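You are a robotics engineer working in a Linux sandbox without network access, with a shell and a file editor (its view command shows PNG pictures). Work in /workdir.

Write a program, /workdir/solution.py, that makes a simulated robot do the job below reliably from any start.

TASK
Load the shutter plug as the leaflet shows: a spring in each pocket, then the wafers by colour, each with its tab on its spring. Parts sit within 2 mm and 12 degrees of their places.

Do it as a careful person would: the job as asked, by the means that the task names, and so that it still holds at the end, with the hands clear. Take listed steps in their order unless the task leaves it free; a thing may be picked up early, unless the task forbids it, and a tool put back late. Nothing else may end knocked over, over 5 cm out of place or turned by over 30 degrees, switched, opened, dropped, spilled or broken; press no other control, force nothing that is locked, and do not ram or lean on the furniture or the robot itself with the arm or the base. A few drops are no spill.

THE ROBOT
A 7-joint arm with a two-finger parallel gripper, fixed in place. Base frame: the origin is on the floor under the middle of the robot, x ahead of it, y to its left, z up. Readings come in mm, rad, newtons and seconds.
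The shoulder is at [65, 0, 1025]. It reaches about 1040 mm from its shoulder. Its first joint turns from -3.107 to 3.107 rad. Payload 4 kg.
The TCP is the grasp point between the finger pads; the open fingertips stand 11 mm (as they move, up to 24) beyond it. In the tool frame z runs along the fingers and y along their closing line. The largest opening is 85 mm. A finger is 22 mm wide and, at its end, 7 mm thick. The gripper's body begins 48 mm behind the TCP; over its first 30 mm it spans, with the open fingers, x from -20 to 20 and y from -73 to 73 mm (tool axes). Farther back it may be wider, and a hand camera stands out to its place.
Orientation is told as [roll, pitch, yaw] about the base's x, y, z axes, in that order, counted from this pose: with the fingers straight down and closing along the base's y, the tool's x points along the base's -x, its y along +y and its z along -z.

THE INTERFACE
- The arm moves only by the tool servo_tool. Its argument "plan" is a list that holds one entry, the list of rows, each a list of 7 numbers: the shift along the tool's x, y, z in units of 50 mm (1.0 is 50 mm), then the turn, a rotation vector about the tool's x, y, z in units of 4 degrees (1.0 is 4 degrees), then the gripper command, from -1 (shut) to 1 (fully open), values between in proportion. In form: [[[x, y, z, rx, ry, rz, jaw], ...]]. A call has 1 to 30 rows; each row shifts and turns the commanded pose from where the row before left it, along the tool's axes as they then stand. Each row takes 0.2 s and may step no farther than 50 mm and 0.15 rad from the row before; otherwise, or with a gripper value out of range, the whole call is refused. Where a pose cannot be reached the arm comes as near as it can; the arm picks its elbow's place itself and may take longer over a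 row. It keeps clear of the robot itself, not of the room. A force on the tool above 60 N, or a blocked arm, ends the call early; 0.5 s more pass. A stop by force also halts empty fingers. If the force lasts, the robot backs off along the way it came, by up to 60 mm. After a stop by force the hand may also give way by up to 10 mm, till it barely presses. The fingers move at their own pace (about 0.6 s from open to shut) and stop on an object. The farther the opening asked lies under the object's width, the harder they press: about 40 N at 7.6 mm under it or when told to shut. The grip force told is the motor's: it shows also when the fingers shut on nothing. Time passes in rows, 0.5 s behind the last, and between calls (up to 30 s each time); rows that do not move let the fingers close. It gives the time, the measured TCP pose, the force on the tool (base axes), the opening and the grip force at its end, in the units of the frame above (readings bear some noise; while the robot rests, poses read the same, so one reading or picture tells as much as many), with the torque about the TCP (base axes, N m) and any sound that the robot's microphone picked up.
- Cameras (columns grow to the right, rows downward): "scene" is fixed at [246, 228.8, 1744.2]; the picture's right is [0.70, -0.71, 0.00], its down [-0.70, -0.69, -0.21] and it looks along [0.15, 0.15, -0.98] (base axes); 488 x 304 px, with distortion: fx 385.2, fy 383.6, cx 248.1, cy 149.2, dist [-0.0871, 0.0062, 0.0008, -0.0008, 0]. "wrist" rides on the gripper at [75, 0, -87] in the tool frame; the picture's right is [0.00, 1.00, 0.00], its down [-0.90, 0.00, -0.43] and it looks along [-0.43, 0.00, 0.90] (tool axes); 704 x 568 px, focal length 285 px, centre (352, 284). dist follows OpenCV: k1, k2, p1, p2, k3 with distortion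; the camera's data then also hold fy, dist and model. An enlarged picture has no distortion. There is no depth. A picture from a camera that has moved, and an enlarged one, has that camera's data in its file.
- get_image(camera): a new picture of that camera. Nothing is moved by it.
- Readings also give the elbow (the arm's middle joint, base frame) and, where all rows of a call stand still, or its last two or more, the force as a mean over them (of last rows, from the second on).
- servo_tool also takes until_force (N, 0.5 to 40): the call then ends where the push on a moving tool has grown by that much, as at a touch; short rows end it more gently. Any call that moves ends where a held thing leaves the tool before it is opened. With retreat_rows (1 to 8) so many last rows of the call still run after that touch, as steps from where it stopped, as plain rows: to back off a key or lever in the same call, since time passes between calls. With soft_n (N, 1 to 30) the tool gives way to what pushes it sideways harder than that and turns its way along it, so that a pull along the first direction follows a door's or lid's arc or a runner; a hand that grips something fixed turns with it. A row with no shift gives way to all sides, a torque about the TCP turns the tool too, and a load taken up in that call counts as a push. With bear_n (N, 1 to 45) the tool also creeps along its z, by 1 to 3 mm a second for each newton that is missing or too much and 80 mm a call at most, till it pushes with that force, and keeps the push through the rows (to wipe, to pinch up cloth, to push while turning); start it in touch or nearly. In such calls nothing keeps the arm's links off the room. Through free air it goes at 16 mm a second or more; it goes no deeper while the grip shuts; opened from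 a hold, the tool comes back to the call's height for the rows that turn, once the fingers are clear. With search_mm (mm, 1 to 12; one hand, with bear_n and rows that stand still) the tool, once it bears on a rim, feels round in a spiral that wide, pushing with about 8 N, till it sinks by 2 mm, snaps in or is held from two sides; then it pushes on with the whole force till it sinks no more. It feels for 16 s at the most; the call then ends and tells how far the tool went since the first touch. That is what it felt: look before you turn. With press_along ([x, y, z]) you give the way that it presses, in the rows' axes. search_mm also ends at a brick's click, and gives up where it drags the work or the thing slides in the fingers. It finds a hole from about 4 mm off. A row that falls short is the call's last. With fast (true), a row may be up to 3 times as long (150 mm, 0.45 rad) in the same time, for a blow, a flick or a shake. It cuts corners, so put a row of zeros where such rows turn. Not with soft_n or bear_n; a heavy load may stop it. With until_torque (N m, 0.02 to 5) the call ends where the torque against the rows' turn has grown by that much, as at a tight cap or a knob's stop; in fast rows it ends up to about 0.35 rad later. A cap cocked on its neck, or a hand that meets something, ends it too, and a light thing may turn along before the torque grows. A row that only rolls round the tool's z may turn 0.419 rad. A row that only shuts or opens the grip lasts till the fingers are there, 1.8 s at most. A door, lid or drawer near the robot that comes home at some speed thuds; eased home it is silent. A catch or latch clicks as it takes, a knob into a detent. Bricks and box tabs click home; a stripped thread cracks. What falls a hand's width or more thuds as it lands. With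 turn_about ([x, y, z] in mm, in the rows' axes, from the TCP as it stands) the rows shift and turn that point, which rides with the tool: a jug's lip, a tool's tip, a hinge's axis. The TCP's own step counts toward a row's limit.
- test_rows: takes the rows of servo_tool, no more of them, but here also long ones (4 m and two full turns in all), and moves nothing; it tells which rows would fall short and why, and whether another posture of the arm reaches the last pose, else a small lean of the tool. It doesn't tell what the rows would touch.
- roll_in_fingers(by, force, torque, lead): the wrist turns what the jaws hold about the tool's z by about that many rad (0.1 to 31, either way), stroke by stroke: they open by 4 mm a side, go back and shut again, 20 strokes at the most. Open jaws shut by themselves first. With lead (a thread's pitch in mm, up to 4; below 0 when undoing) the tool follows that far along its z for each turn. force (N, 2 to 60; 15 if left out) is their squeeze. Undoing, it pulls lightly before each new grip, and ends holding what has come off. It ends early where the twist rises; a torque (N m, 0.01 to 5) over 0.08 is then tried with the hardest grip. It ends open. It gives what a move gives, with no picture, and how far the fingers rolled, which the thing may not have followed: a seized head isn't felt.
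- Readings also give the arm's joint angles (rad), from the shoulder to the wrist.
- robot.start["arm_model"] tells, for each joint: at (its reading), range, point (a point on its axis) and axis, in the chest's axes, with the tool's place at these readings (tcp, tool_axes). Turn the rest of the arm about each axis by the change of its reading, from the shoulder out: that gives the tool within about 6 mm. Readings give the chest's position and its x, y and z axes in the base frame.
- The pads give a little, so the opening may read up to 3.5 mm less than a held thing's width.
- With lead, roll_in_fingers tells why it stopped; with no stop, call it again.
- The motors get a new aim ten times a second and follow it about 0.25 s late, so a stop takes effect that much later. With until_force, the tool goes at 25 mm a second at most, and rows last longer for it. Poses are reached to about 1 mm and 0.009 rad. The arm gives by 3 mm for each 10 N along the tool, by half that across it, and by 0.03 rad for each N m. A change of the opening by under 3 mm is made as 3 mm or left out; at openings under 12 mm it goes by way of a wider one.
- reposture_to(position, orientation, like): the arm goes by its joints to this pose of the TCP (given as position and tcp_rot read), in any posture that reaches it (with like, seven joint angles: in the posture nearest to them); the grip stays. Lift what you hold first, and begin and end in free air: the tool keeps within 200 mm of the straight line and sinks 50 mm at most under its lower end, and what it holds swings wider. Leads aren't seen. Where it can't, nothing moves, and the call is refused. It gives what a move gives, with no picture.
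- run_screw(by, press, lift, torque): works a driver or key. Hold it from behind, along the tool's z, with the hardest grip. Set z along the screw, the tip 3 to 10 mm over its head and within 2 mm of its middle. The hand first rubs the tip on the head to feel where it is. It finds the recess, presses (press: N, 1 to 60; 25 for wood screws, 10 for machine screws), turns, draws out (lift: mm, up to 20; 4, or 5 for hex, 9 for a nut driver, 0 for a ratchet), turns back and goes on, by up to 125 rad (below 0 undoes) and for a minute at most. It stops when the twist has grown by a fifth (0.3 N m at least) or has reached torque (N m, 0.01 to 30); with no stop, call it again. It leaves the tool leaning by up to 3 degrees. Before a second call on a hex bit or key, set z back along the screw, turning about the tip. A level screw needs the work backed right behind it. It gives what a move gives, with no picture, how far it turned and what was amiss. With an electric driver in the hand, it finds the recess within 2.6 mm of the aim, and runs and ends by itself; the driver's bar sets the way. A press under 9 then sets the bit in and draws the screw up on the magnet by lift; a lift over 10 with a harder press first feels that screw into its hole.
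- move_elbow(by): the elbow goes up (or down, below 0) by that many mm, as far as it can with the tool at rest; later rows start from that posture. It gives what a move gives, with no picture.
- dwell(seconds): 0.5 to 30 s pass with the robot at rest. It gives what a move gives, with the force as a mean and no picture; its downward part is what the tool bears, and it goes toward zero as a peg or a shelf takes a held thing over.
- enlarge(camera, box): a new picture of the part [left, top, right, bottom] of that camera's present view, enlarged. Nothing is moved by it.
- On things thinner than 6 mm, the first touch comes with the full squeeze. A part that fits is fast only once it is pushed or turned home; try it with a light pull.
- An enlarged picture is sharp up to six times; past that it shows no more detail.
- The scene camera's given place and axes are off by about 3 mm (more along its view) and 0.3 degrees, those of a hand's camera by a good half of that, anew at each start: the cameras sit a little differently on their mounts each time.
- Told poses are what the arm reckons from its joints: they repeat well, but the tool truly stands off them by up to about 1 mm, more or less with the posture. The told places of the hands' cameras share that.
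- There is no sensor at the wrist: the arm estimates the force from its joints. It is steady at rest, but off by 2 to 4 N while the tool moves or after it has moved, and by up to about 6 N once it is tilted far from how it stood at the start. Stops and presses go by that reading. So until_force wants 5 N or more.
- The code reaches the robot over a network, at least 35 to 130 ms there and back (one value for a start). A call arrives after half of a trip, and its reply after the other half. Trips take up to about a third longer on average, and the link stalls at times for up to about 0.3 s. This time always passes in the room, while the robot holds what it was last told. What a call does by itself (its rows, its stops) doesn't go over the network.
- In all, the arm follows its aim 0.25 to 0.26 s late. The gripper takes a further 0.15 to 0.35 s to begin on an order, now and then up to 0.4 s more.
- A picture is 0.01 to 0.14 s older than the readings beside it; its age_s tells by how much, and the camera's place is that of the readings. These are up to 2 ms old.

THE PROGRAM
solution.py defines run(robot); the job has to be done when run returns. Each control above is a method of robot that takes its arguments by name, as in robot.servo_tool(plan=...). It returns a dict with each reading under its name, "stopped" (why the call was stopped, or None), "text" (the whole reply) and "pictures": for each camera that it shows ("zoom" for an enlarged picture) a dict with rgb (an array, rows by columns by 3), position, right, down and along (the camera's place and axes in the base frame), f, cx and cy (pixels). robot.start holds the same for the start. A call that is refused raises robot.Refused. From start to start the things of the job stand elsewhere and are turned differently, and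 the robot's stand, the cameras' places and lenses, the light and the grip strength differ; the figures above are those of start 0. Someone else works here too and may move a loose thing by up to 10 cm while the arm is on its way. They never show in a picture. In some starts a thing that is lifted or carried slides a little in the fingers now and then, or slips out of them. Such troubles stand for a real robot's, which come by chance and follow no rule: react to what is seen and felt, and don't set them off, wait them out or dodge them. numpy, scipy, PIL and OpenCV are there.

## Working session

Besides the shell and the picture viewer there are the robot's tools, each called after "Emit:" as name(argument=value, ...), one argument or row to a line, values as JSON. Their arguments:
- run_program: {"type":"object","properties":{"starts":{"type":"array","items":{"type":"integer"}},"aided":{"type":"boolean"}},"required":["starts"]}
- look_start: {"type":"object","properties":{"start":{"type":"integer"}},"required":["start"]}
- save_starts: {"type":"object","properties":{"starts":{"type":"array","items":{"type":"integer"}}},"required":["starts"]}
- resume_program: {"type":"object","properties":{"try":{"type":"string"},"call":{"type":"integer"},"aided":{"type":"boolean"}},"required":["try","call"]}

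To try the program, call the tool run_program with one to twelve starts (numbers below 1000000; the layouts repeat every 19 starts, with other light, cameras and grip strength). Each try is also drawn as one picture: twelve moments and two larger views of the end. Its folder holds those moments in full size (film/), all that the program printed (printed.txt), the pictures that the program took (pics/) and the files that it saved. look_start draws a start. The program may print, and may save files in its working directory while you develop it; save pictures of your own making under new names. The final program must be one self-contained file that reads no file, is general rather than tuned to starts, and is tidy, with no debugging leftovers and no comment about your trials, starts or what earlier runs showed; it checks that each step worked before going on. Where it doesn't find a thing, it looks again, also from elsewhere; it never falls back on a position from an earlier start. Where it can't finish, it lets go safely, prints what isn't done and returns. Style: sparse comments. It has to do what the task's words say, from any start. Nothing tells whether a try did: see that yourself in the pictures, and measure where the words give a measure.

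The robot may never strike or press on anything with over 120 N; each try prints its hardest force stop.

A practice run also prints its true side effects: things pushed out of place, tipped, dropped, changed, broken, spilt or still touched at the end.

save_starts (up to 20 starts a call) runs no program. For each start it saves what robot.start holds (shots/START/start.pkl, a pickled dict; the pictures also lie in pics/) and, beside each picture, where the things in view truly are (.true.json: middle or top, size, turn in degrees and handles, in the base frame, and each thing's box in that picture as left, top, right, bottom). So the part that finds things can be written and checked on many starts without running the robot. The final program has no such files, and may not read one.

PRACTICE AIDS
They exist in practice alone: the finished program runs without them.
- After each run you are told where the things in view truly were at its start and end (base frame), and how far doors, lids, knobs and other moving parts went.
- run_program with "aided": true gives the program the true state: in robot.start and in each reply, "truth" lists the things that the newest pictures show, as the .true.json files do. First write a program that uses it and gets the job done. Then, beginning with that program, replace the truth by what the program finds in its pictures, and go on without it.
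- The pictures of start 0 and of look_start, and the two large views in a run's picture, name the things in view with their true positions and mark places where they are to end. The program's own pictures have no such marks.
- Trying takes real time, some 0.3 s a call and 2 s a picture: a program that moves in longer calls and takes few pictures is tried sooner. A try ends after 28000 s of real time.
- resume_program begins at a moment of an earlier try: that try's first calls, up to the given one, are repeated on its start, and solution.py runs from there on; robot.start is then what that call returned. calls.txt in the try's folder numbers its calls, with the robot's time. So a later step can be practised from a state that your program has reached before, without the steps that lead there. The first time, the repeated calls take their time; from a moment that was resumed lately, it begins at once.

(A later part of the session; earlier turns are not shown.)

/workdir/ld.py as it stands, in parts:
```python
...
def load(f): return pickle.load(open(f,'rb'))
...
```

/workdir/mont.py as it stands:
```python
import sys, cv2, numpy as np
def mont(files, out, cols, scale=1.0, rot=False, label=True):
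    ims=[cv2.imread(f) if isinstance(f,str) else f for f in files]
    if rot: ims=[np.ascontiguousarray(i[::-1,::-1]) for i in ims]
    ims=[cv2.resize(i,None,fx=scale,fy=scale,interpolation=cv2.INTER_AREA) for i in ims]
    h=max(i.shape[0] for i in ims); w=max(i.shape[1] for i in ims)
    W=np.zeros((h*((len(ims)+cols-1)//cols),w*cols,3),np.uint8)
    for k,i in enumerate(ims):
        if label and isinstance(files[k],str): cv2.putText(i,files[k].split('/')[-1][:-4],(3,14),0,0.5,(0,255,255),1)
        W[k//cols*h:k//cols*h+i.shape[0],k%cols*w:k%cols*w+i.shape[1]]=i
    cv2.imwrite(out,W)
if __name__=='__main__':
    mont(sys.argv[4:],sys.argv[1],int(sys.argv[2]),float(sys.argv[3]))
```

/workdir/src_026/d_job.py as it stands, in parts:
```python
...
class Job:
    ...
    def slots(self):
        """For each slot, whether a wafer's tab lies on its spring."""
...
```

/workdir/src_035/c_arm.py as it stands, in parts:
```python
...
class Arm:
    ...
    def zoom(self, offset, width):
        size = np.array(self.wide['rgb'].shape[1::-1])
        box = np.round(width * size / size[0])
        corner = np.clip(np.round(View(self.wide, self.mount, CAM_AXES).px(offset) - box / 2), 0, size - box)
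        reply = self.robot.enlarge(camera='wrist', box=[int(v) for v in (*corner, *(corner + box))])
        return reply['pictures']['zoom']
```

View /tmp/a.png

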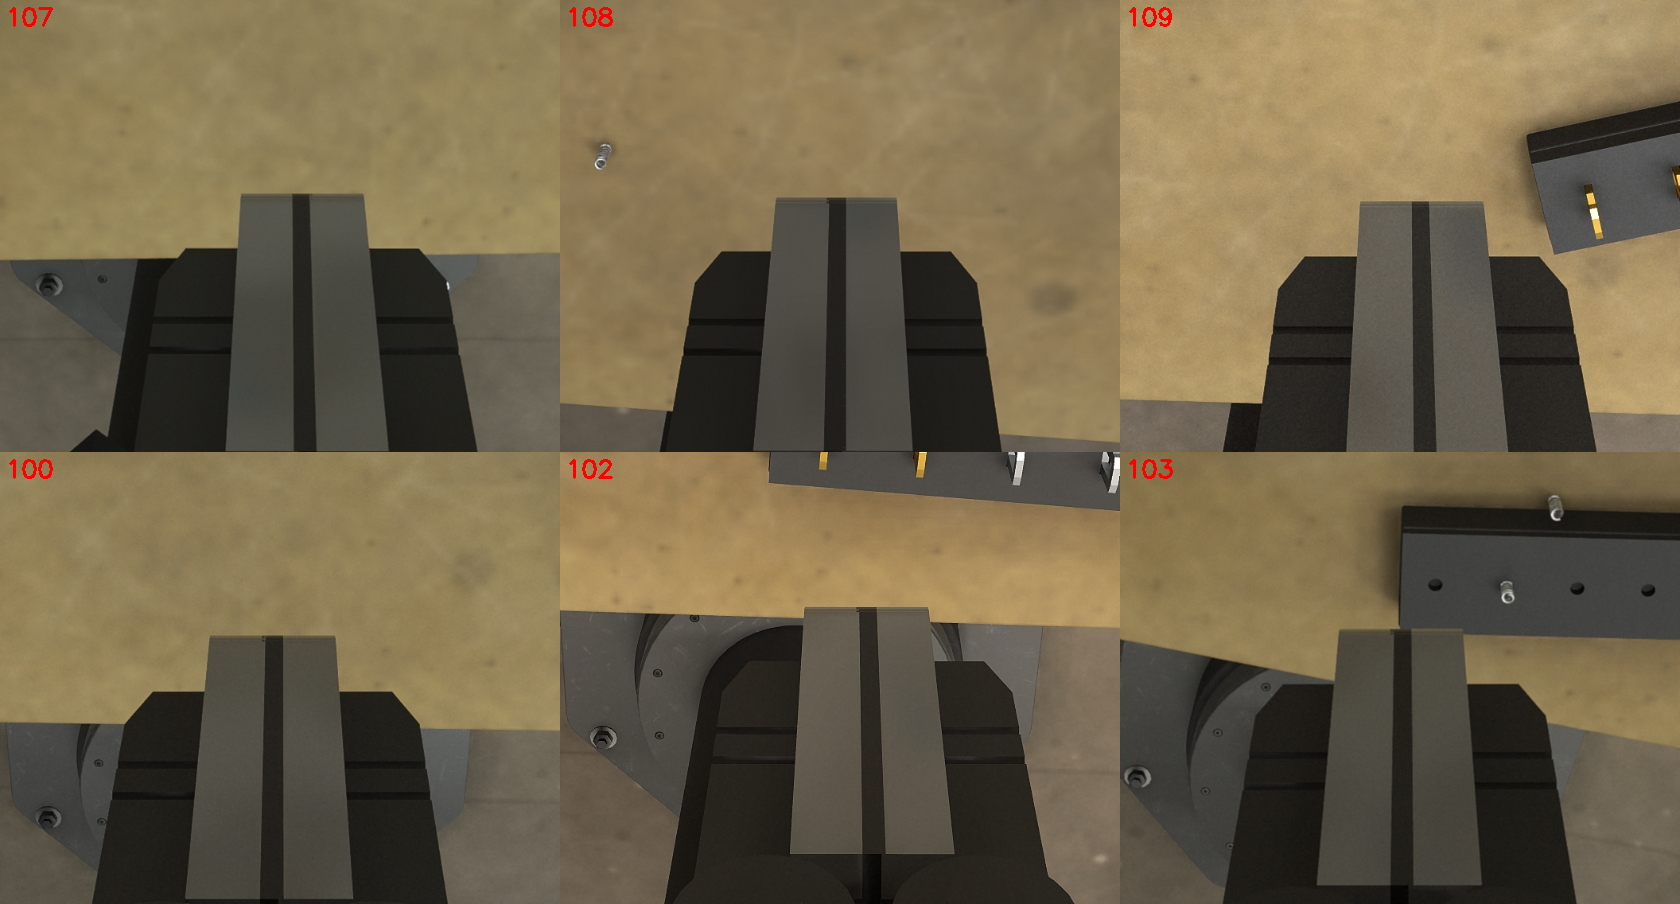

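```bash
cd /workdir && python3 - <<'EOF'
import json, glob, pickle, numpy as np
from scipy.spatial.transform import Rotation as Rot
for s in range(100,112):
    j=json.load(open(f'runs/036_start{s}/pics/000_wrist.json'))
    z=json.load(open(sorted(glob.glob(f'runs/036_start{s}/pics/*zoom.json'))[0]))
    print(s, j, '\n    ', z)
EOF
head -5 runs/036_start107/calls.txt | cut -c1-300; grep -h "^mount" runs/036_*/log.txt | grep " 1.0$"
```

```text
100 {'position': [343.3, 151.9, 1100.9], 'right': [0.0003, 1.0, 0.0021], 'down': [0.9024, -0.0011, 0.431], 'along': [0.431, 0.0018, -0.9024], 'f': 284.6, 'cx': 352.0, 'cy': 284.0, 'age_s': 0.106} 
     {'position': [564.9, 518.5, 1127.8], 'right': [0.7183, -0.6957, -0.0042], 'down': [-0.6263, -0.6492, 0.4316], 'along': [-0.303, -0.3074, -0.9021], 'f': 1698.0, 'cx': 358.0, 'cy': 60.3, 'age_s': 0.126}
101 {'position': [406.3, 166.2, 1141.1], 'right': [-0.0033, 1.0, 0.003], 'down': [0.9034, 0.0017, 0.429], 'along': [0.429, 0.0041, -0.9034], 'f': 284.6, 'cx': 352.0, 'cy': 284.0, 'age_s': 0.053} 
     {'position': [701.9, 316.0, 1128.2], 'right': [0.4415, -0.8972, -0.0034], 'down': [-0.8094, -0.3998, 0.4301], 'along': [-0.3873, -0.1871, -0.9028], 'f': 1698.0, 'cx': 358.0, 'cy': 60.3, 'age_s': 0.034}
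102 {'position': [32.1, 446.3, 1114.1], 'right': [0.0007, 1.0, 0.0011], 'down': [0.9018, -0.0011, 0.432], 'along': [0.432, 0.0007, -0.9018], 'f': 284.6, 'cx': 352.0, 'cy': 284.0, 'age_s': 0.025} 
     {'position': [493.4, 462.9, 1127.9], 'right': [0.7315, -0.6818, 0.0008], 'down': [-0.615, -0.6592, 0.4328], 'along': [-0.2945, -0.3171, -0.9015], 'f': 1698.0, 'cx': 358.0, 'cy': 60.3, 'age_s': 0.047}
103 {'position': [351.8, 99.9, 1203.8], 'right': [0.0035, 1.0, -0.0015], 'down': [0.9026, -0.0025, 0.4306], 'along': [0.4306, -0.0029, -0.9026], 'f': 284.6, 'cx': 352.0, 'cy': 284.0, 'age_s': 0.033} 
     {'position': [442.0, 612.9, 1128.4], 'right': [0.8478, -0.5303, 0.0026], 'down': [-0.4792, -0.7642, 0.4317], 'along': [-0.2269, -0.3673, -0.9021], 'f': 1698.0, 'cx': 358.0, 'cy': 60.3, 'age_s': 0.024}
104 {'position': [275.1, 298.5, 1144.0], 'right': [0.0036, 1.0, -0.0015], 'down': [0.9023, -0.0026, 0.431], 'along': [0.431, -0.003, -0.9023], 'f': 284.6, 'cx': 352.0, 'cy': 284.0, 'age_s': 0.074} 
     {'position': [481.8, 587.0, 1127.5], 'right': [0.8132, -0.582, -0.0008], 'down': [-0.5235, -0.7322, 0.4357], 'along': [-0.2543, -0.3539, -0.9], 'f': 1698.0, 'cx': 358.0, 'cy': 60.3, 'age_s': 0.103}
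105 {'position': [358.5, 23.5, 1138.5], 'right': [0.0015, 1.0, -0.0008], 'down': [0.9018, -0.001, 0.4321], 'along': [0.4321, -0.0014, -0.9018], 'f': 284.6, 'cx': 352.0, 'cy': 284.0, 'age_s': 0.029} 
     {'position': [552.4, 495.9, 1129.0], 'right': [0.7082, -0.7061, -0.0021], 'down': [-0.6378, -0.6409, 0.4271], 'along': [-0.3029, -0.3011, -0.9042], 'f': 1698.0, 'cx': 358.0, 'cy': 60.3, 'age_s': 0.046}
106 {'position': [378.9, 73.8, 1160.8], 'right': [-0.0007, 1.0, 0.0002], 'down': [0.9024, 0.0005, 0.4311], 'along': [0.4311, 0.0004, -0.9024], 'f': 284.6, 'cx': 352.0, 'cy': 284.0, 'age_s': 0.053} 
     {'position': [606.8, 331.8, 1128.1], 'right': [0.5198, -0.8543, 0.0011], 'down': [-0.7728, -0.4695, 0.4271], 'along': [-0.3644, -0.2229, -0.9042], 'f': 1698.0, 'cx': 358.0, 'cy': 60.3, 'age_s': 0.026}
107 {'position': [188.0, 268.0, 1202.5], 'right': [-0.0012, 1.0, -0.0025], 'down': [0.9022, 0.0021, 0.4313], 'along': [0.4313, -0.0017, -0.9022], 'f': 284.6, 'cx': 352.0, 'cy': 284.0, 'age_s': 0.023} 
     {'position': [497.7, 429.1, 1127.5], 'right': [0.6974, -0.7167, 0.0056], 'down': [-0.6487, -0.6278, 0.4303], 'along': [-0.3048, -0.3036, -0.9028], 'f': 1698.0, 'cx': 358.0, 'cy': 60.3, 'age_s': 0.045}
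108 {'position': [375.7, 87.8, 1166.8], 'right': [0.001, 1.0, 0.0011], 'down': [0.9027, -0.0014, 0.4302], 'along': [0.4302, 0.0005, -0.9027], 'f': 284.6, 'cx': 352.0, 'cy': 284.0, 'age_s': 0.026} 
     {'position': [467.4, 489.3, 1127.7], 'right': [0.7672, -0.6415, 0.0011], 'down': [-0.5802, -0.6932, 0.4276], 'along': [-0.2735, -0.3287, -0.904], 'f': 1698.0, 'cx': 358.0, 'cy': 60.3, 'age_s': 0.036}
109 {'position': [120.6, 449.3, 1110.8], 'right': [-0.0004, 1.0, 0.0002], 'down': [0.9029, 0.0003, 0.4298], 'along': [0.4298, 0.0004, -0.9029], 'f': 284.6, 'cx': 352.0, 'cy': 284.0, 'age_s': 0.038} 
     {'position': [491.6, 460.0, 1127.6], 'right': [0.7307, -0.6827, -0.0021], 'down': [-0.6153, -0.6599, 0.4312], 'along': [-0.2958, -0.3138, -0.9022], 'f': 1698.0, 'cx': 358.0, 'cy': 60.3, 'age_s': 0.032}
110 {'position': [404.1, 256.9, 1103.7], 'right': [-0.0005, 1.0, 0.0], 'down': [0.9021, 0.0004, 0.4314], 'along': [0.4313, 0.0003, -0.9021], 'f': 284.6, 'cx': 352.0, 'cy': 284.0, 'age_s': 0.04} 
     {'position': [584.3, 306.6, 1127.9], 'right': [0.5032, -0.8642, -0.002], 'down': [-0.7792, -0.4547, 0.4313], 'along': [-0.3736, -0.2155, -0.9022], 'f': 1698.0, 'cx': 358.0, 'cy': 60.3, 'age_s': 0.018}
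111 {'position': [248.2, 356.4, 1121.4], 'right': [-0.0017, 1.0, 0.0014], 'down': [0.9021, 0.0009, 0.4315], 'along': [0.4315, 0.002, -0.9021], 'f': 284.6, 'cx': 352.0, 'cy': 284.0, 'age_s': 0.04} 
     {'position': [646.8, 424.5, 1127.4], 'right': [0.5896, -0.8076, -0.0009], 'down': [-0.7284, -0.5322, 0.4316], 'along': [-0.3491, -0.2537, -0.9021], 'f': 1698.0, 'cx': 358.0, 'cy': 60.3, 'age_s': 0.045}
1 0.1 s get_image
2 0.2 s get_image
3 4.6 s servo_tool
4 4.7 s enlarge
5 6.2 s servo_tool
mount [ 74.48   1.07 -83.93] 1.0
mount [ 74.53   1.07 -83.98] 1.0
mount [ 72.35   1.16 -83.85] 1.0
mount [ 73.04   1.17 -84.65] 1.0
mount [ 77.92   0.09 -88.52] 1.0
mount [ 75.17   0.14 -84.84] 1.0
mount [ 75.23   0.14 -84.89] 1.0
mount [ 70.08   1.1  -80.54] 1.0
mount [ 70.12   1.1  -80.6 ] 1.0
mount [ 70.12   1.1  -80.6 ] 1.0
mount [ 70.06   1.1  -80.49] 1.0
mount [ 70.1    1.1  -80.57] 1.0
mount [ 70.06   1.1  -80.52] 1.0
mount [ 70.13   1.1  -80.61] 1.0
mount [ 70.09   1.1  -80.56] 1.0
mount [ 70.1    1.1  -80.57] 1.0
mount [ 70.    1.1 -80.4] 1.0
mount [ 69.97   1.1  -80.35] 1.0
mount [ 70.13   1.1  -80.61] 1.0
mount [ 70.04   1.1  -80.47] 1.0
mount [ 77.75  -0.52 -90.48] 1.0
```

```bash
cd /workdir && python3 - <<'EOF'
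import json, glob, pickle, numpy as np
from scipy.spatial.transform import Rotation as Rot
np.set_printoptions(suppress=True,precision=3)
FLIP=np.diag([-1.,1,-1])
for d in sorted(glob.glob('shots/*'),key=lambda d:int(d.split('/')[1])):
    s=pickle.load(open(d+'/start.pkl','rb')); w=s['pictures']['wrist']
    R=Rot.from_euler('xyz',s['tcp_rot']).as_matrix()@FLIP
    print(d, R.T@(w['position']-np.array(s['position'])), R.T@w['along'], R.T@w['right'], w['f'], w['cx'], w['cy'], w['rgb'].shape)
EOF
```

```text
shots/0 [ 75.     -0.024 -87.8  ] [-0.431  0.001  0.903] [ 0.001  1.    -0.   ] 284.6 352.0 284.0 (568, 704, 3)
shots/1 [ 75.2   0.2 -88. ] [-0.432 -0.002  0.902] [-0.003  1.     0.001] 284.6 352.0 284.0 (568, 704, 3)
shots/2 [ 75.224  -0.375 -87.652] [-0.431 -0.     0.902] [0.002 1.    0.001] 284.6 352.0 284.0 (568, 704, 3)
shots/3 [ 75.2    -0.324 -87.801] [-0.431 -0.001  0.902] [0.    1.    0.001] 284.6 352.0 284.0 (568, 704, 3)
shots/4 [ 75.2  -0.1 -88.2] [-0.43   0.001  0.903] [ 0.001  1.    -0.001] 284.6 352.0 284.0 (568, 704, 3)
shots/5 [ 75.425   0.049 -87.751] [-0.43   0.001  0.903] [ 0.001  1.    -0.   ] 284.6 352.0 284.0 (568, 704, 3)
shots/6 [ 75.1   0.  -87.7] [-0.43   0.     0.903] [ 0.001  1.    -0.   ] 284.6 352.0 284.0 (568, 704, 3)
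shots/7 [ 74.6     0.276 -87.9  ] [-0.429 -0.003  0.903] [-0.003  1.     0.001] 284.6 352.0 284.0 (568, 704, 3)
shots/8 [ 75.    0.1 -87.7] [-0.431  0.001  0.902] [ 0.001  1.    -0.001] 284.6 352.0 284.0 (568, 704, 3)
shots/9 [ 75.3     0.149 -87.8  ] [-0.429  0.001  0.903] [-0.001  1.    -0.001] 284.6 352.0 284.0 (568, 704, 3)
shots/10 [ 75.224   0.2   -87.851] [-0.43   0.001  0.903] [ 0.001  1.    -0.001] 284.6 352.0 284.0 (568, 704, 3)
shots/11 [ 75.2     0.139 -88.2  ] [-0.431  0.     0.903] [-0.001  1.    -0.001] 284.6 352.0 284.0 (568, 704, 3)
shots/12 [ 75.2  -0.1 -87.8] [-0.431 -0.001  0.902] [0.001 1.    0.001] 284.6 352.0 284.0 (568, 704, 3)
shots/13 [ 75.2    -0.276 -88.   ] [-0.429  0.001  0.903] [ 0.     1.    -0.001] 284.6 352.0 284.0 (568, 704, 3)
shots/14 [ 75.2    -0.601 -88.199] [-0.43   0.002  0.903] [ 0.002  1.    -0.001] 284.6 352.0 284.0 (568, 704, 3)
shots/15 [ 74.9   0.4 -87.8] [-0.43  -0.001  0.903] [-0.     1.     0.001] 284.6 352.0 284.0 (568, 704, 3)
shots/16 [ 75.    0.  -87.9] [-0.431  0.     0.902] [0.001 1.    0.   ] 284.6 352.0 284.0 (568, 704, 3)
shots/17 [ 75.    0.3 -88.1] [-0.43  -0.     0.903] [-0.001  1.     0.   ] 284.6 352.0 284.0 (568, 704, 3)
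shots/18 [ 75.2   0.5 -87.8] [-0.431 -0.001  0.902] [-0.001  1.     0.001] 284.6 352.0 284.0 (568, 704, 3)
```

```bash
cd /workdir && for s in 100 102 103 104 105 106 110 111; do echo == $s; grep -E "^slid|^tabs" runs/036_start$s/log.txt | awk '/^slid/{printf "%.1f/%.2f ", $2,$3} /^tabs/{printf "| "}'; echo; done; tail -30 runs/036_start100/log.txt | cut -c1-160; ls runs/036_start100 | grep slots; ls runs/036_start105 | grep -E "slots|inspect";  ls runs/036_start110 | grep -E "slots|inspect"; ls runs/036_start106 | grep -E "slots|inspect"
```

```text
== 100
-0.3/1.00 0.0/0.99 -0.3/1.00 0.1/0.99 -0.3/0.99 0.1/0.99 0.1/1.00 0.1/0.99 | -0.0/1.00 | 0.1/0.99 | -0.1/0.91 | 0.0/0.90 | -0.8/0.83 | -0.5/0.23 
== 102
0.0/1.00 -0.8/0.99 -0.1/0.99 -0.1/0.97 -0.0/0.97 -0.8/0.96 -0.6/0.96 -0.1/0.96 | 0.2/0.96 | -0.1/0.95 | -0.3/0.95 | 0.4/0.97 | 0.3/0.95 | 0.3/0.96 | 
== 103
-0.2/1.00 -0.5/0.99 -0.2/0.99 -0.4/0.99 -0.4/0.99 -0.5/0.97 -0.4/0.96 -0.6/0.98 -0.1/0.98 | -0.3/0.96 | -0.3/0.95 | 0.2/0.92 | -0.1/0.93 | 0.2/0.90 | -0.5/0.87 | 
== 104
-0.0/1.00 -0.6/1.00 -0.2/0.98 -0.6/0.95 0.0/0.96 -0.1/0.96 -0.5/0.95 0.2/0.95 | 0.5/0.94 | 0.3/0.91 | 0.5/0.89 | 0.3/0.88 | 0.4/0.88 | 0.5/0.87 | 0.6/0.88 | 0.3/0.88 | 0.3/0.89 | 0.4/0.83 | 
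== 105
-0.4/1.00 -0.6/0.98 -0.8/1.00 -0.0/1.00 -0.3/1.00 -0.3/0.99 -0.3/0.97 0.3/0.97 | -0.0/0.95 | -0.3/0.93 | -5.3/0.83 | -6.4/0.82 | 0.4/0.83 | 0.5/0.24 
== 106
-0.4/1.00 -0.6/0.98 -0.2/0.98 -0.0/0.98 -0.3/0.95 -0.2/0.95 -0.2/0.95 -0.3/0.95 | -0.2/0.93 | -0.5/0.96 | -0.2/0.92 | -0.4/0.90 | -0.4/0.89 | -0.9/0.24 -0.3/0.24 -0.5/0.85 | 
== 110
-0.3/0.99 -0.3/0.99 -0.4/0.99 -0.2/0.97 0.1/0.98 -0.2/0.97 -0.3/0.98 -0.3/0.95 -0.2/0.96 -0.3/0.96 -1.2/0.96 0.2/0.96 -0.5/0.94 -0.2/0.93 | 0.0/0.93 | 0.1/0.94 | -0.0/0.94 | -0.0/0.95 | -0.4/0.95 | -0.1/0.93 | -0.3/0.94 | -0.3/0.94 | -0.2/0.92 | -0.2/0.91 | -0.2/0.89 | -0.0/0.38 -0.0/0.89 | -0.2/0.33 -0.2/0.34 -0.3/0.32 -0.1/0.31 -0.4/0.31 -0.7/0.33 -0.2/0.32 -0.4/0.33 -0.5/0.34 -0.2/0.32 -0.1/0.36 
== 111
-0.1/1.00 -0.3/0.98 -1.0/0.98 -0.4/0.96 -0.1/0.98 -0.6/0.96 -0.1/0.95 -0.5/0.96 | -0.4/0.96 | -0.6/0.96 | 0.0/0.97 | -0.2/0.92 | -0.5/0.89 | -0.3/0.86 | -0.3/0.83 | 
lower 3 0.2 [574.1 446.1 821.7] [-2.1, 2.4, -1.4]
lower 3 0.2 [574.1 446.1 818.7] [-2.2, 1.7, -2.0]
lower 3 0.1 [574.1 445.9 815.6] [-1.4, 2.0, -1.7]
lower 1 -0.1 [574.  445.8 814.4] [-1.2, 1.5, -1.6]
lower 1 -0.2 [573.7 446.  813.3] [-0.6, 1.7, -1.4]
pressed 0.209620505033854
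      [v086_slots t=836.3]
slid -0.48718386977898115 0.22839506172839505
mount [ 74.53   1.07 -83.98] 1.0
      [v087_find_plug t=842.0]
      [v088_find_plug t=842.0]
plug [566.57 468.85 788.01] -40.41007080770948 0.21487603305785125
      [v089_find_plug t=844.5]
      [v090_find_plug t=844.5]
plug [567.73 464.15 774.31] -50.87109772797107 0.25956284153005466
      [v091_find_plug t=847.0]
      [v092_find_plug t=847.0]
plug [575.59 459.35 786.9 ] -32.97225912310937 0.27595628415300544
      [v093_find_plug t=850.0]
      [v094_find_plug t=850.0]
plug [569.13 468.51 775.98] -44.06004269649766 0.09480122324159021
      [v095_find_plug t=852.9]
      [v096_find_plug t=852.9]
plug [565.2  459.89 774.92] -44.76765225426561 0.5491803278688525
      [v097_find_plug t=856.7]
      [v098_find_plug t=856.7]
plug [560.51 457.37 773.11] -41.64835913379829 0.1912568306010929
Not done (the plug was not found). Counted from the blue end, springs [] and wafers [] are not in.
      [v099_missed t=859.1]
real time 707.1595029830933
v045_slots.pkl
v045_slots.png
v056_slots.pkl
v056_slots.png
v062_slots.pkl
v062_slots.png
v068_slots.pkl
v068_slots.png
v074_slots.pkl
v074_slots.png
v080_slots.pkl
v080_slots.png
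v086_slots.pkl
v086_slots.png
v031_slots.pkl
v031_slots.png
v042_slots.pkl
v042_slots.png
v048_slots.pkl
v048_slots.png
v054_slots.pkl
v054_slots.png
v060_slots.pkl
v060_slots.png
v066_slots.pkl
v066_slots.png
v072_slots.pkl
v072_slots.png
v092_slots.pkl
v092_slots.png
v102_slots.pkl
v102_slots.png
v110_slots.pkl
v110_slots.png
v164_slots.pkl
v164_slots.png
v218_slots.pkl
v218_slots.png
v256_slots.pkl
v256_slots.png
v285_slots.pkl
v285_slots.png
v293_slots.pkl
v293_slots.png
v312_slots.pkl
v312_slots.png
v342_slots.pkl
v342_slots.png
v349_slots.pkl
v349_slots.png
v356_slots.pkl
v356_slots.png
v362_slots.pkl
v362_slots.png
v374_slots.pkl
v374_slots.png
v422_slots.pkl
v422_slots.png
v481_slots.pkl
v481_slots.png
v531_slots.pkl
v531_slots.png
v574_slots.pkl
v574_slots.png
v627_slots.pkl
v627_slots.png
v029_slots.pkl
v029_slots.png
v040_slots.pkl
v040_slots.png
v046_slots.pkl
v046_slots.png
v052_slots.pkl
v052_slots.png
v058_slots.pkl
v058_slots.png
v064_slots.pkl
v064_slots.png
v070_slots.pkl
v070_slots.png
v118_slots.pkl
v118_slots.png
```

```bash
cd /workdir && cat ld.py; python3 - <<'EOF'
import cv2, numpy as np
fs=['100/v086','100/v080','105/v072','105/v054','106/v070','110/v422','102/'+sorted(__import__('glob').glob('runs/036_start102/*slots.png'))[-1].split('/')[-1][:4],'111/'+sorted(__import__('glob').glob('runs/036_start111/*slots.png'))[-1].split('/')[-1][:4]]
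ims=[]
for f in fs:
    im=cv2.imread(f'runs/036_start{f}_slots.png')[124:444,192:512]; im=cv2.resize(im,None,fx=1.4,fy=1.4,interpolation=cv2.INTER_CUBIC); cv2.putText(im,f,(5,25),0,0.8,(0,0,255),2); ims.append(im)
cv2.imwrite('/tmp/a.png',np.vstack([np.hstack(ims[:4]),np.hstack(ims[4:])]))
EOF
```

```text
import pickle, glob, numpy as np, cv2, json
from mont import mont
def load(f): return pickle.load(open(f,'rb'))
def bgr(f): 
    p=load(f) if isinstance(f,str) else f
    return np.ascontiguousarray(p['rgb'][...,::-1])
def lab(im,t): im=im.copy(); cv2.putText(im,str(t),(3,16),0,0.55,(0,255,255),1); return im
def crop(im,w,h,s=1,du=0,dv=0):
    H,W=im.shape[:2]; return cv2.resize(im[H//2+dv-h//2:H//2+dv+h//2,W//2+du-w//2:W//2+du+w//2],None,fx=s,fy=s,interpolation=cv2.INTER_CUBIC)
def runs(*n): return sorted([d for k in n for d in glob.glob(f'/workdir/runs/{k:03d}_start*')],key=lambda d:int(d.split('start')[-1]))
```

View /tmp/a.png

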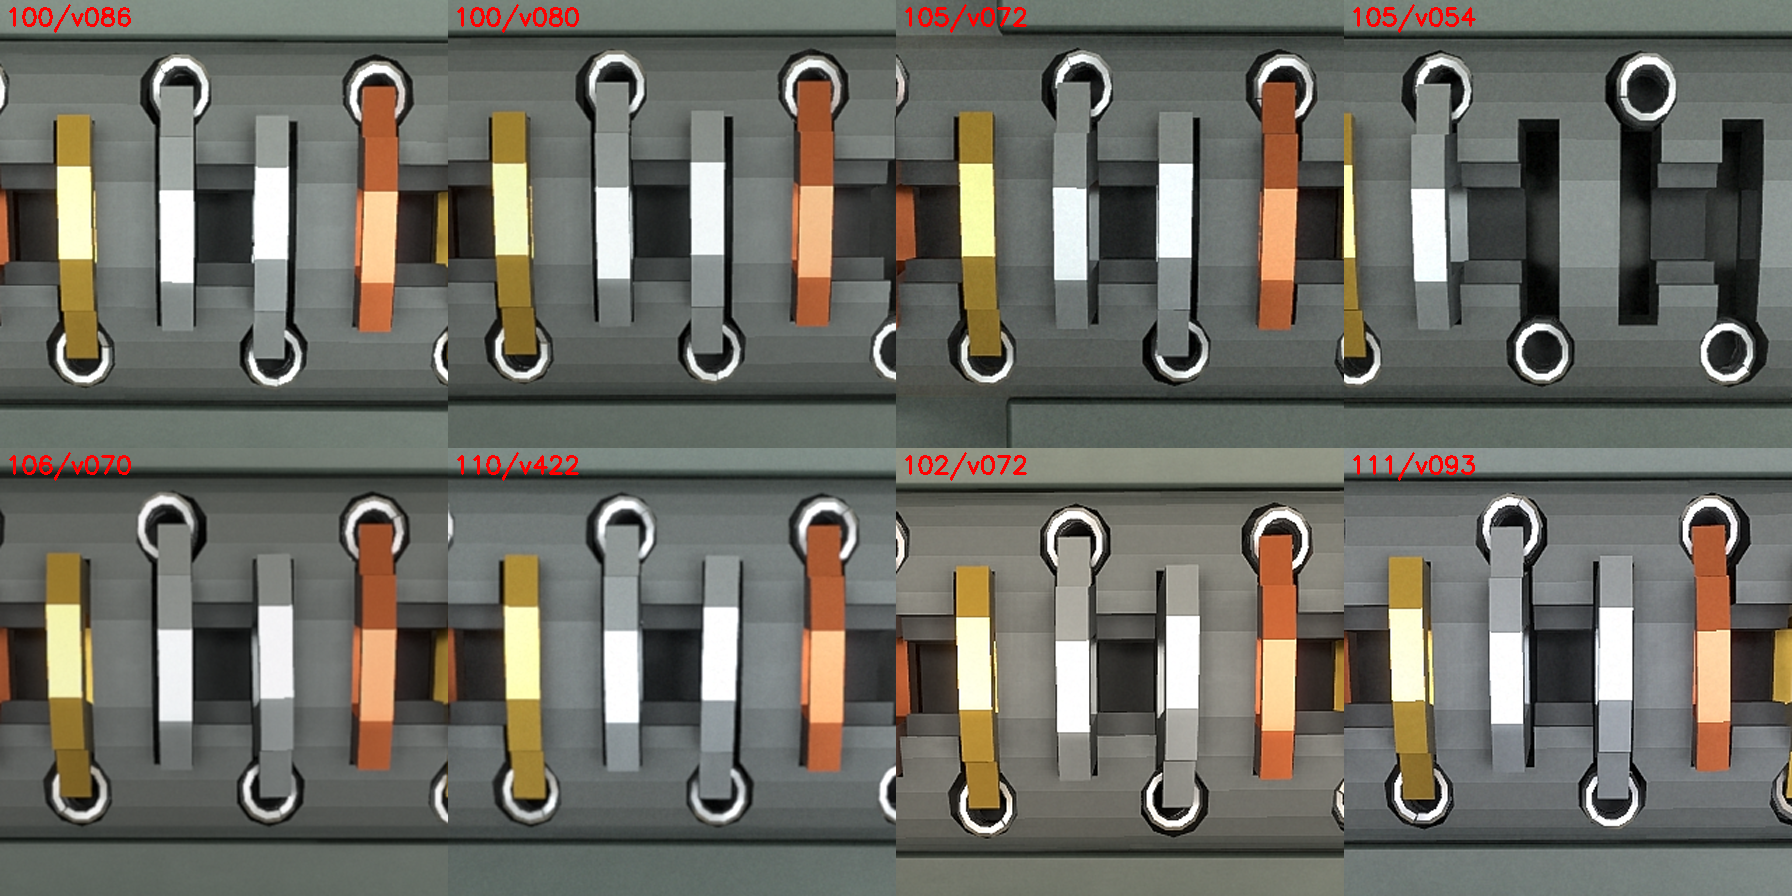

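```bash
cd /workdir && awk '/v042_slots/,/v066_slots/' runs/036_start105/log.txt | grep -v "^slot [0-9] [0-9.]* [0-9.]*$" | cut -c1-150; echo ======; awk '/tabs.*steel.*steel.*None, None/{f=1} f' runs/036_start101/log.txt | grep -v "^slot [0-9] [0-9.]* [0-9.]*$" | cut -c1-170 | head -120
```

```text
      [v042_slots t=368.9]
slid -0.008921993907957951 0.9548192771084337
tabs [('copper', True), None, None, None, None, None]
      [v043_wafer t=371.1]
wafer 0 (array([592.52, 292.81, 773.84]), -42.47658185724095, 1, 'brass')
      [v044_pre t=377.3]
side [ 0.06 -0.15 -0.  ] 1.0
lower 7 -0.1 [595.5 295.5 794.4] [0.9, -1.4, 0.6]
lower 6 -0.1 [595.3 295.6 788.4] [2.2, -0.4, -0.1]
held [ 4.18 -0.   36.54] 2.1
      [v045_wheld t=394.6]
follow [ 0.2  -0.44  0.02] 0.9212598425196851
slot 1 0 0 [-10.41  -0.2   17.81]
lower 4 -0.0 [483.9 393.4 826.2] [-0.3, -0.9, -0.4]
lower 3 0.2 [483.8 393.5 823.4] [0.1, -0.8, -0.5]
lower 3 0.1 [483.9 393.5 820.3] [0.7, -0.3, 1.2]
lower 3 -0.0 [484.2 393.7 817.2] [-2.1, -2.0, -1.0]
lower 3 -0.3 [483.5 393.1 813.9] [-1.6, 0.5, 1.0]
release [-10.34  -0.55   1.51]
      [v046_wrel t=410.5]
      [v047_wcheck t=414.5]
lower 3 0.7 [484.1 393.7 827.5] [1.0, -0.5, -1.0]
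lower 3 0.9 [484.3 393.7 824.7] [-1.7, 0.1, -0.5]
lower 3 0.2 [483.9 393.4 821. ] [1.4, 0.5, 0.9]
lower 3 0.5 [483.9 393.6 818.3] [0.7, -2.1, 2.6]
lower 3 0.3 [484.1 393.7 815.1] [0.6, -1.1, 1.9]
lower 1 0.6 [484.1 393.6 814.4] [-1.8, -2.1, 0.5]
lower 1 0.4 [484.2 393.7 813.2] [0.4, -2.4, 0.8]
pressed 0.35235531617263405
      [v048_slots t=428.7]
slid -0.2834782508076925 0.9328859060402684
tabs [('copper', True), ('brass', True), None, None, None, None]
      [v049_wafer t=431.1]
wafer 2 (array([633.86, 254.86, 773.83]), -42.4254663271415, 1, 'steel')
      [v050_pre t=433.1]
side [ 0.04 -0.13  0.  ] 0.75
lower 7 0.1 [631.1 252.1 795.1] [1.4, -2.1, 0.6]
lower 6 0.3 [631.1 251.8 789.3] [2.0, -2.2, 0.0]
held [ 4.16 -0.   37.47] 2.1
      [v051_wheld t=452.0]
follow [-0.3   0.45 -0.34] 0.8904761904761904
slot 2 0 0 [-3.21 -0.16 17.7 ]
lower 4 -0.2 [489.2 388.9 826.8] [0.2, -0.6, -0.1]
lower 3 -0.5 [489.3 389.  823.5] [1.1, -2.4, 0.5]
lower 3 -0.4 [489.2 389.3 820.6] [-0.1, -0.7, 0.0]
lower 3 0.9 [489.5 389.4 818.9] [-0.9, -2.7, 3.0]
lower 5 -0.7 [489.5 389.1 813.2] [1.9, -1.3, 0.6]
release [-3.14  0.48 -0.1 ]
      [v052_wrel t=462.8]
      [v053_wcheck t=467.0]
lower 3 -0.2 [489.3 388.6 825.9] [1.5, 1.1, 1.5]
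lower 3 0.1 [489.2 388.8 823.2] [1.6, -2.5, 1.0]
lower 3 0.1 [489.2 388.8 820.2] [1.3, -1.1, 0.8]
lower 3 -0.2 [489.6 389.2 816.9] [1.2, 1.2, 0.7]
lower 3 -0.4 [489.6 389.1 813.7] [-0.8, -2.2, 1.2]
lower 1 -0.3 [489.2 389.  812.8] [2.5, -0.8, 1.9]
pressed -0.04759668405949924
      [v054_slots t=479.9]
slid -5.348839662367172 0.8257575757575758
tabs [('copper', True), ('brass', True), ('steel', True), None, None, None]
      [v055_wafer t=482.5]
wafer 3 (array([654.64, 235.77, 773.83]), -42.52604518690085, 1, 'steel')
      [v056_pre t=488.7]
side [0.03 0.44 0.  ] 0.75
lower 7 0.0 [656.8 238.5 795.1] [1.1, -1.6, -0.9]
lower 6 0.1 [657.2 238.5 789.2] [-0.2, -1.1, 0.8]
held [ 3.85  0.   37.36] 2.1
      [v057_wheld t=508.6]
follow [ 0.06  0.13 -0.  ] 0.8590604026845637
slot 3 0 0 [ 3.35  0.1  16.89]
lower 4 0.1 [490.6 388.5 826.2] [1.7, -2.5, 0.8]
lower 3 0.2 [490.7 388.5 823.3] [0.9, -0.1, 0.5]
lower 3 0.2 [490.7 388.9 820.3] [-0.2, -0.9, -0.6]
lower 3 0.9 [490.8 388.5 818. ] [1.6, -2.2, -1.7]
lower 4 -0.7 [491.  388.6 813.3] [1.0, -0.2, 0.2]
release [3.57 0.59 0.09]
      [v058_wrel t=522.0]
      [v059_wcheck t=526.2]
lower 3 -0.1 [490.5 388.2 826.2] [1.7, -2.2, -1.2]
lower 3 0.0 [490.7 388.  823.3] [1.8, -2.4, -0.5]
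lower 3 0.2 [490.7 388.4 820.5] [0.9, -1.4, -0.8]
lower 3 0.2 [490.6 388.3 817.5] [1.5, -0.6, -0.2]
lower 3 0.3 [490.6 388.3 814.6] [1.3, -2.1, -0.3]
lower 1 0.0 [490.7 388.3 813.3] [-0.4, -1.1, 1.7]
pressed 0.45230731621256837
      [v060_slots t=538.9]
slid -6.403276077621733 0.8173913043478261
tabs [('copper', True), ('brass', True), ('steel', True), ('steel', True), None, None]
      [v061_wafer t=541.6]
wafer 5 (array([695.71, 198.01, 773.83]), -42.589855178255725, 1, 'copper')
      [v062_pre t=543.7]
side [0.15 0.05 0.  ] 1.0
lower 7 0.1 [693.4 195.2 794.4] [-0.7, -2.1, 0.7]
lower 6 -0.0 [692.9 195.3 788.3] [-0.4, -1.2, -1.1]
held [ 3.94  0.   36.48] 2.1
      [v063_wheld t=563.4]
follow [-0.15 -0.14 -0.01] 0.8095238095238095
slot 4 0 0 [ 9.82 -0.2  17.57]
lower 4 0.4 [490.  388.4 826.3] [2.1, -0.9, 0.1]
lower 3 0.6 [489.9 388.4 823.5] [0.7, -0.6, 0.2]
lower 3 0.5 [489.8 388.5 820.4] [1.3, -1.7, -1.0]
lower 3 0.5 [490.  388.3 817.4] [0.9, -1.1, -0.7]
lower 3 -0.1 [490.2 388.3 814.3] [-0.1, -2.1, -0.5]
release [9.82 0.08 1.97]
      [v064_wrel t=574.0]
      [v065_wcheck t=578.0]
lower 3 -0.2 [489.9 388.3 827.1] [0.4, -0.4, -0.1]
lower 3 0.0 [489.9 388.4 824.3] [0.5, -0.2, 1.9]
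lower 3 -0.2 [490.1 388.4 821.1] [0.6, -0.9, -0.3]
lower 3 0.0 [489.9 388.4 818.3] [1.1, -1.1, 4.3]
lower 3 0.0 [490.  388.6 815.3] [-0.7, -1.9, 0.6]
lower 1 -0.1 [489.9 388.4 814.2] [-0.4, -1.6, 0.7]
lower 1 0.1 [489.8 388.5 813.4] [0.1, -1.0, 0.2]
pressed 0.5522473162535562
      [v066_slots t=592.2]
======
tabs [('copper', True), ('brass', True), ('steel', True), ('steel', True), None, None]
      [v082_wafer t=583.1]
wafer 4 None
      [v083_wafer t=584.5]
wafer 5 (array([576.09, 133.96, 773.81]), -60.63188842449976, 1, 'copper')
      [v084_pre t=586.4]
side [-0.   -0.19 -0.  ] 0.75
lower 7 0.1 [572.7 132.2 795. ] [0.3, 1.3, 0.4]
lower 6 0.6 [572.7 132.3 789.5] [0.8, 0.3, -0.3]
held [ 3.84 -0.   37.68] 2.0
      [v085_wheld t=599.8]
follow [ 0.07 -0.44 -0.  ] 0.8
slot 4 0 0 [ 9.44  0.15 16.92]
lower 4 -0.3 [604.5 345.  826.1] [0.5, -1.0, 0.3]
lower 3 -0.3 [604.5 345.2 823.1] [1.5, -0.1, -0.5]
lower 3 -0.5 [604.9 345.3 819.9] [0.8, -0.8, -1.1]
lower 3 1.3 [604.9 345.5 818.7] [0.6, -0.9, 1.8]
lower 4 -0.4 [604.9 344.6 814.3] [-2.1, -0.2, -1.4]
release [10.01  0.39  0.81]
      [v086_wrel t=616.2]
      [v087_wcheck t=620.1]
lower 3 -0.2 [604.7 344.9 826.4] [1.2, 0.8, -0.9]
lower 3 -0.8 [604.6 344.8 822.8] [-0.1, 1.4, -0.4]
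lower 3 0.6 [604.7 345.1 821.2] [-0.7, -0.1, 0.3]
lower 3 2.9 [604.3 345.5 820.5] [-2.1, -0.6, 4.1]
stuck 7.683510480255109
lower 3 2.6 [604.2 345.3 820.3] [-1.0, 0.7, 2.8]
stuck 7.483510480255063
lower 3 2.7 [604.2 345.4 820.2] [-1.2, -0.3, 2.9]
stuck 7.383510480255154
pressed 7.583366481143003
      [v088_over t=637.6]
touch -0.3 [607.1 347.  830.9] [0.6, 1.1, -2.6]
touch 0.1 [607.1 347.2 829.3] [0.1, 2.0, -0.9]
touch -0.3 [607.4 347.1 826.9] [0.9, 0.6, -0.8]
touch -0.1 [607.3 346.9 825.1] [-0.8, -1.0, 0.4]
touch 1.2 [607.6 346.9 824.4] [-0.3, -1.9, 2.3]
touch 2.8 [607.5 346.8 824. ] [-1.4, -2.6, 5.2]
pulled 2.0 10.78345048080007
      [v089_down t=670.3]
touch -0.2 [486.6 325.2 787.5] [-0.5, 1.2, -0.8]
touch 0.0 [486.4 324.2 785.7] [0.5, 0.3, -0.7]
touch -0.1 [486.6 324.1 783.6] [-2.5, 0.9, -1.8]
touch -0.2 [485.8 324.5 781.5] [-0.6, -0.4, 0.0]
touch -0.2 [485.9 324.4 779.5] [-0.3, 1.1, 0.0]
touch 0.6 [486.2 324.6 778.3] [1.2, 0.6, 0.8]
touch 2.6 [486.3 324.7 778.3] [0.5, 0.2, 3.4]
set down [ 0.22  0.31 -5.52]
      [v090_tile t=688.5]
spot [  37.65 -145.78  -28.  ]
spot [ -55.56 -101.18  -28.  ]
      [v091_slots t=690.9]
slid -0.8620472442633953 0.3869565217391304
mount [ 73.04   1.17 -84.65] 1.0
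      [v092_find_plug t=696.4]
      [v093_find_plug t=696.4]
plug [ 566.68 -129.37  786.07] -130.40229102688633 0.15185185185185185
      [v094_find_plug t=696.4]
plug [587.53 355.4  753.56] -48.11214360740088 0.2144927536231884
      [v095_find_plug t=696.4]
plug [661.35 594.89 774.28] -152.40957545171074 0.12631578947368421
      [v096_find_plug t=699.7]
      [v097_find_plug t=699.7]
plug [557.88 -97.09 757.9 ] -26.8505652529436 0.17105263157894737
      [v098_find_plug t=699.7]
plug [570.38 -65.23 806.48] -79.57553641937442 0.2037037037037037
      [v099_find_plug t=699.7]
plug [592.5  349.12 767.71] -49.50317272495208 0.2743362831858407
      [v100_find_plug t=699.7]
plug [599.9 651.8 777. ] -79.168564516057 0.21082621082621084
      [v101_find_plug t=703.7]
      [v102_find_plug t=703.7]
plug [ 554.7  -117.86  783.45] 154.54605223273168 0.16228070175438597
      [v103_find_plug t=703.7]
plug [588.32 353.89 769.5 ] -50.34407962168613 0.24347826086956523
      [v104_find_plug t=707.3]
      [v105_find_plug t=707.3]
plug [ 440.76 -205.52  773.03] 24.764373529568406 0.15476190476190477
      [v106_find_plug t=707.3]
plug [604.46 369.41 773.08] -41.32033465298706 0.2018348623853211
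      [v107_find_plug t=710.7]
      [v108_find_plug t=710.7]
plug [604.51 351.63 768.09] -44.16757920465683 0.2792022792022792
      [v109_find_plug t=710.7]
plug [583.34 646.2  779.09] 12.525947054757554 0.06031746031746032
      [v110_find_plug t=714.9]
      [v111_find_plug t=714.9]
plug [602.47 325.15 798.78] -130.45689058394578 0.1958762886597938
Not done (the plug was not found). Counted from the blue end, springs [] and wafers [5, 6] are not in.
      [v112_missed t=717.1]
real time 712.0591711997986
```

```bash
cd /workdir && python3 - <<'EOF'
import cv2, numpy as np, glob
fs=['105/v051','105/v052','105/v053','105/v054','101/v081','101/v085','101/v086','101/v087','101/v091']
ims=[]
for f in fs:
    im=cv2.imread(glob.glob(f'runs/036_start{f}_*.png')[0]); im=cv2.resize(im,(620,500)); cv2.putText(im,f,(5,25),0,0.8,(0,0,255),2); ims.append(im)
cv2.imwrite('/tmp/a.png',np.vstack([np.hstack(ims[:3]),np.hstack(ims[3:6]),np.hstack(ims[6:])]))
EOF
```

```text
(no output)
```

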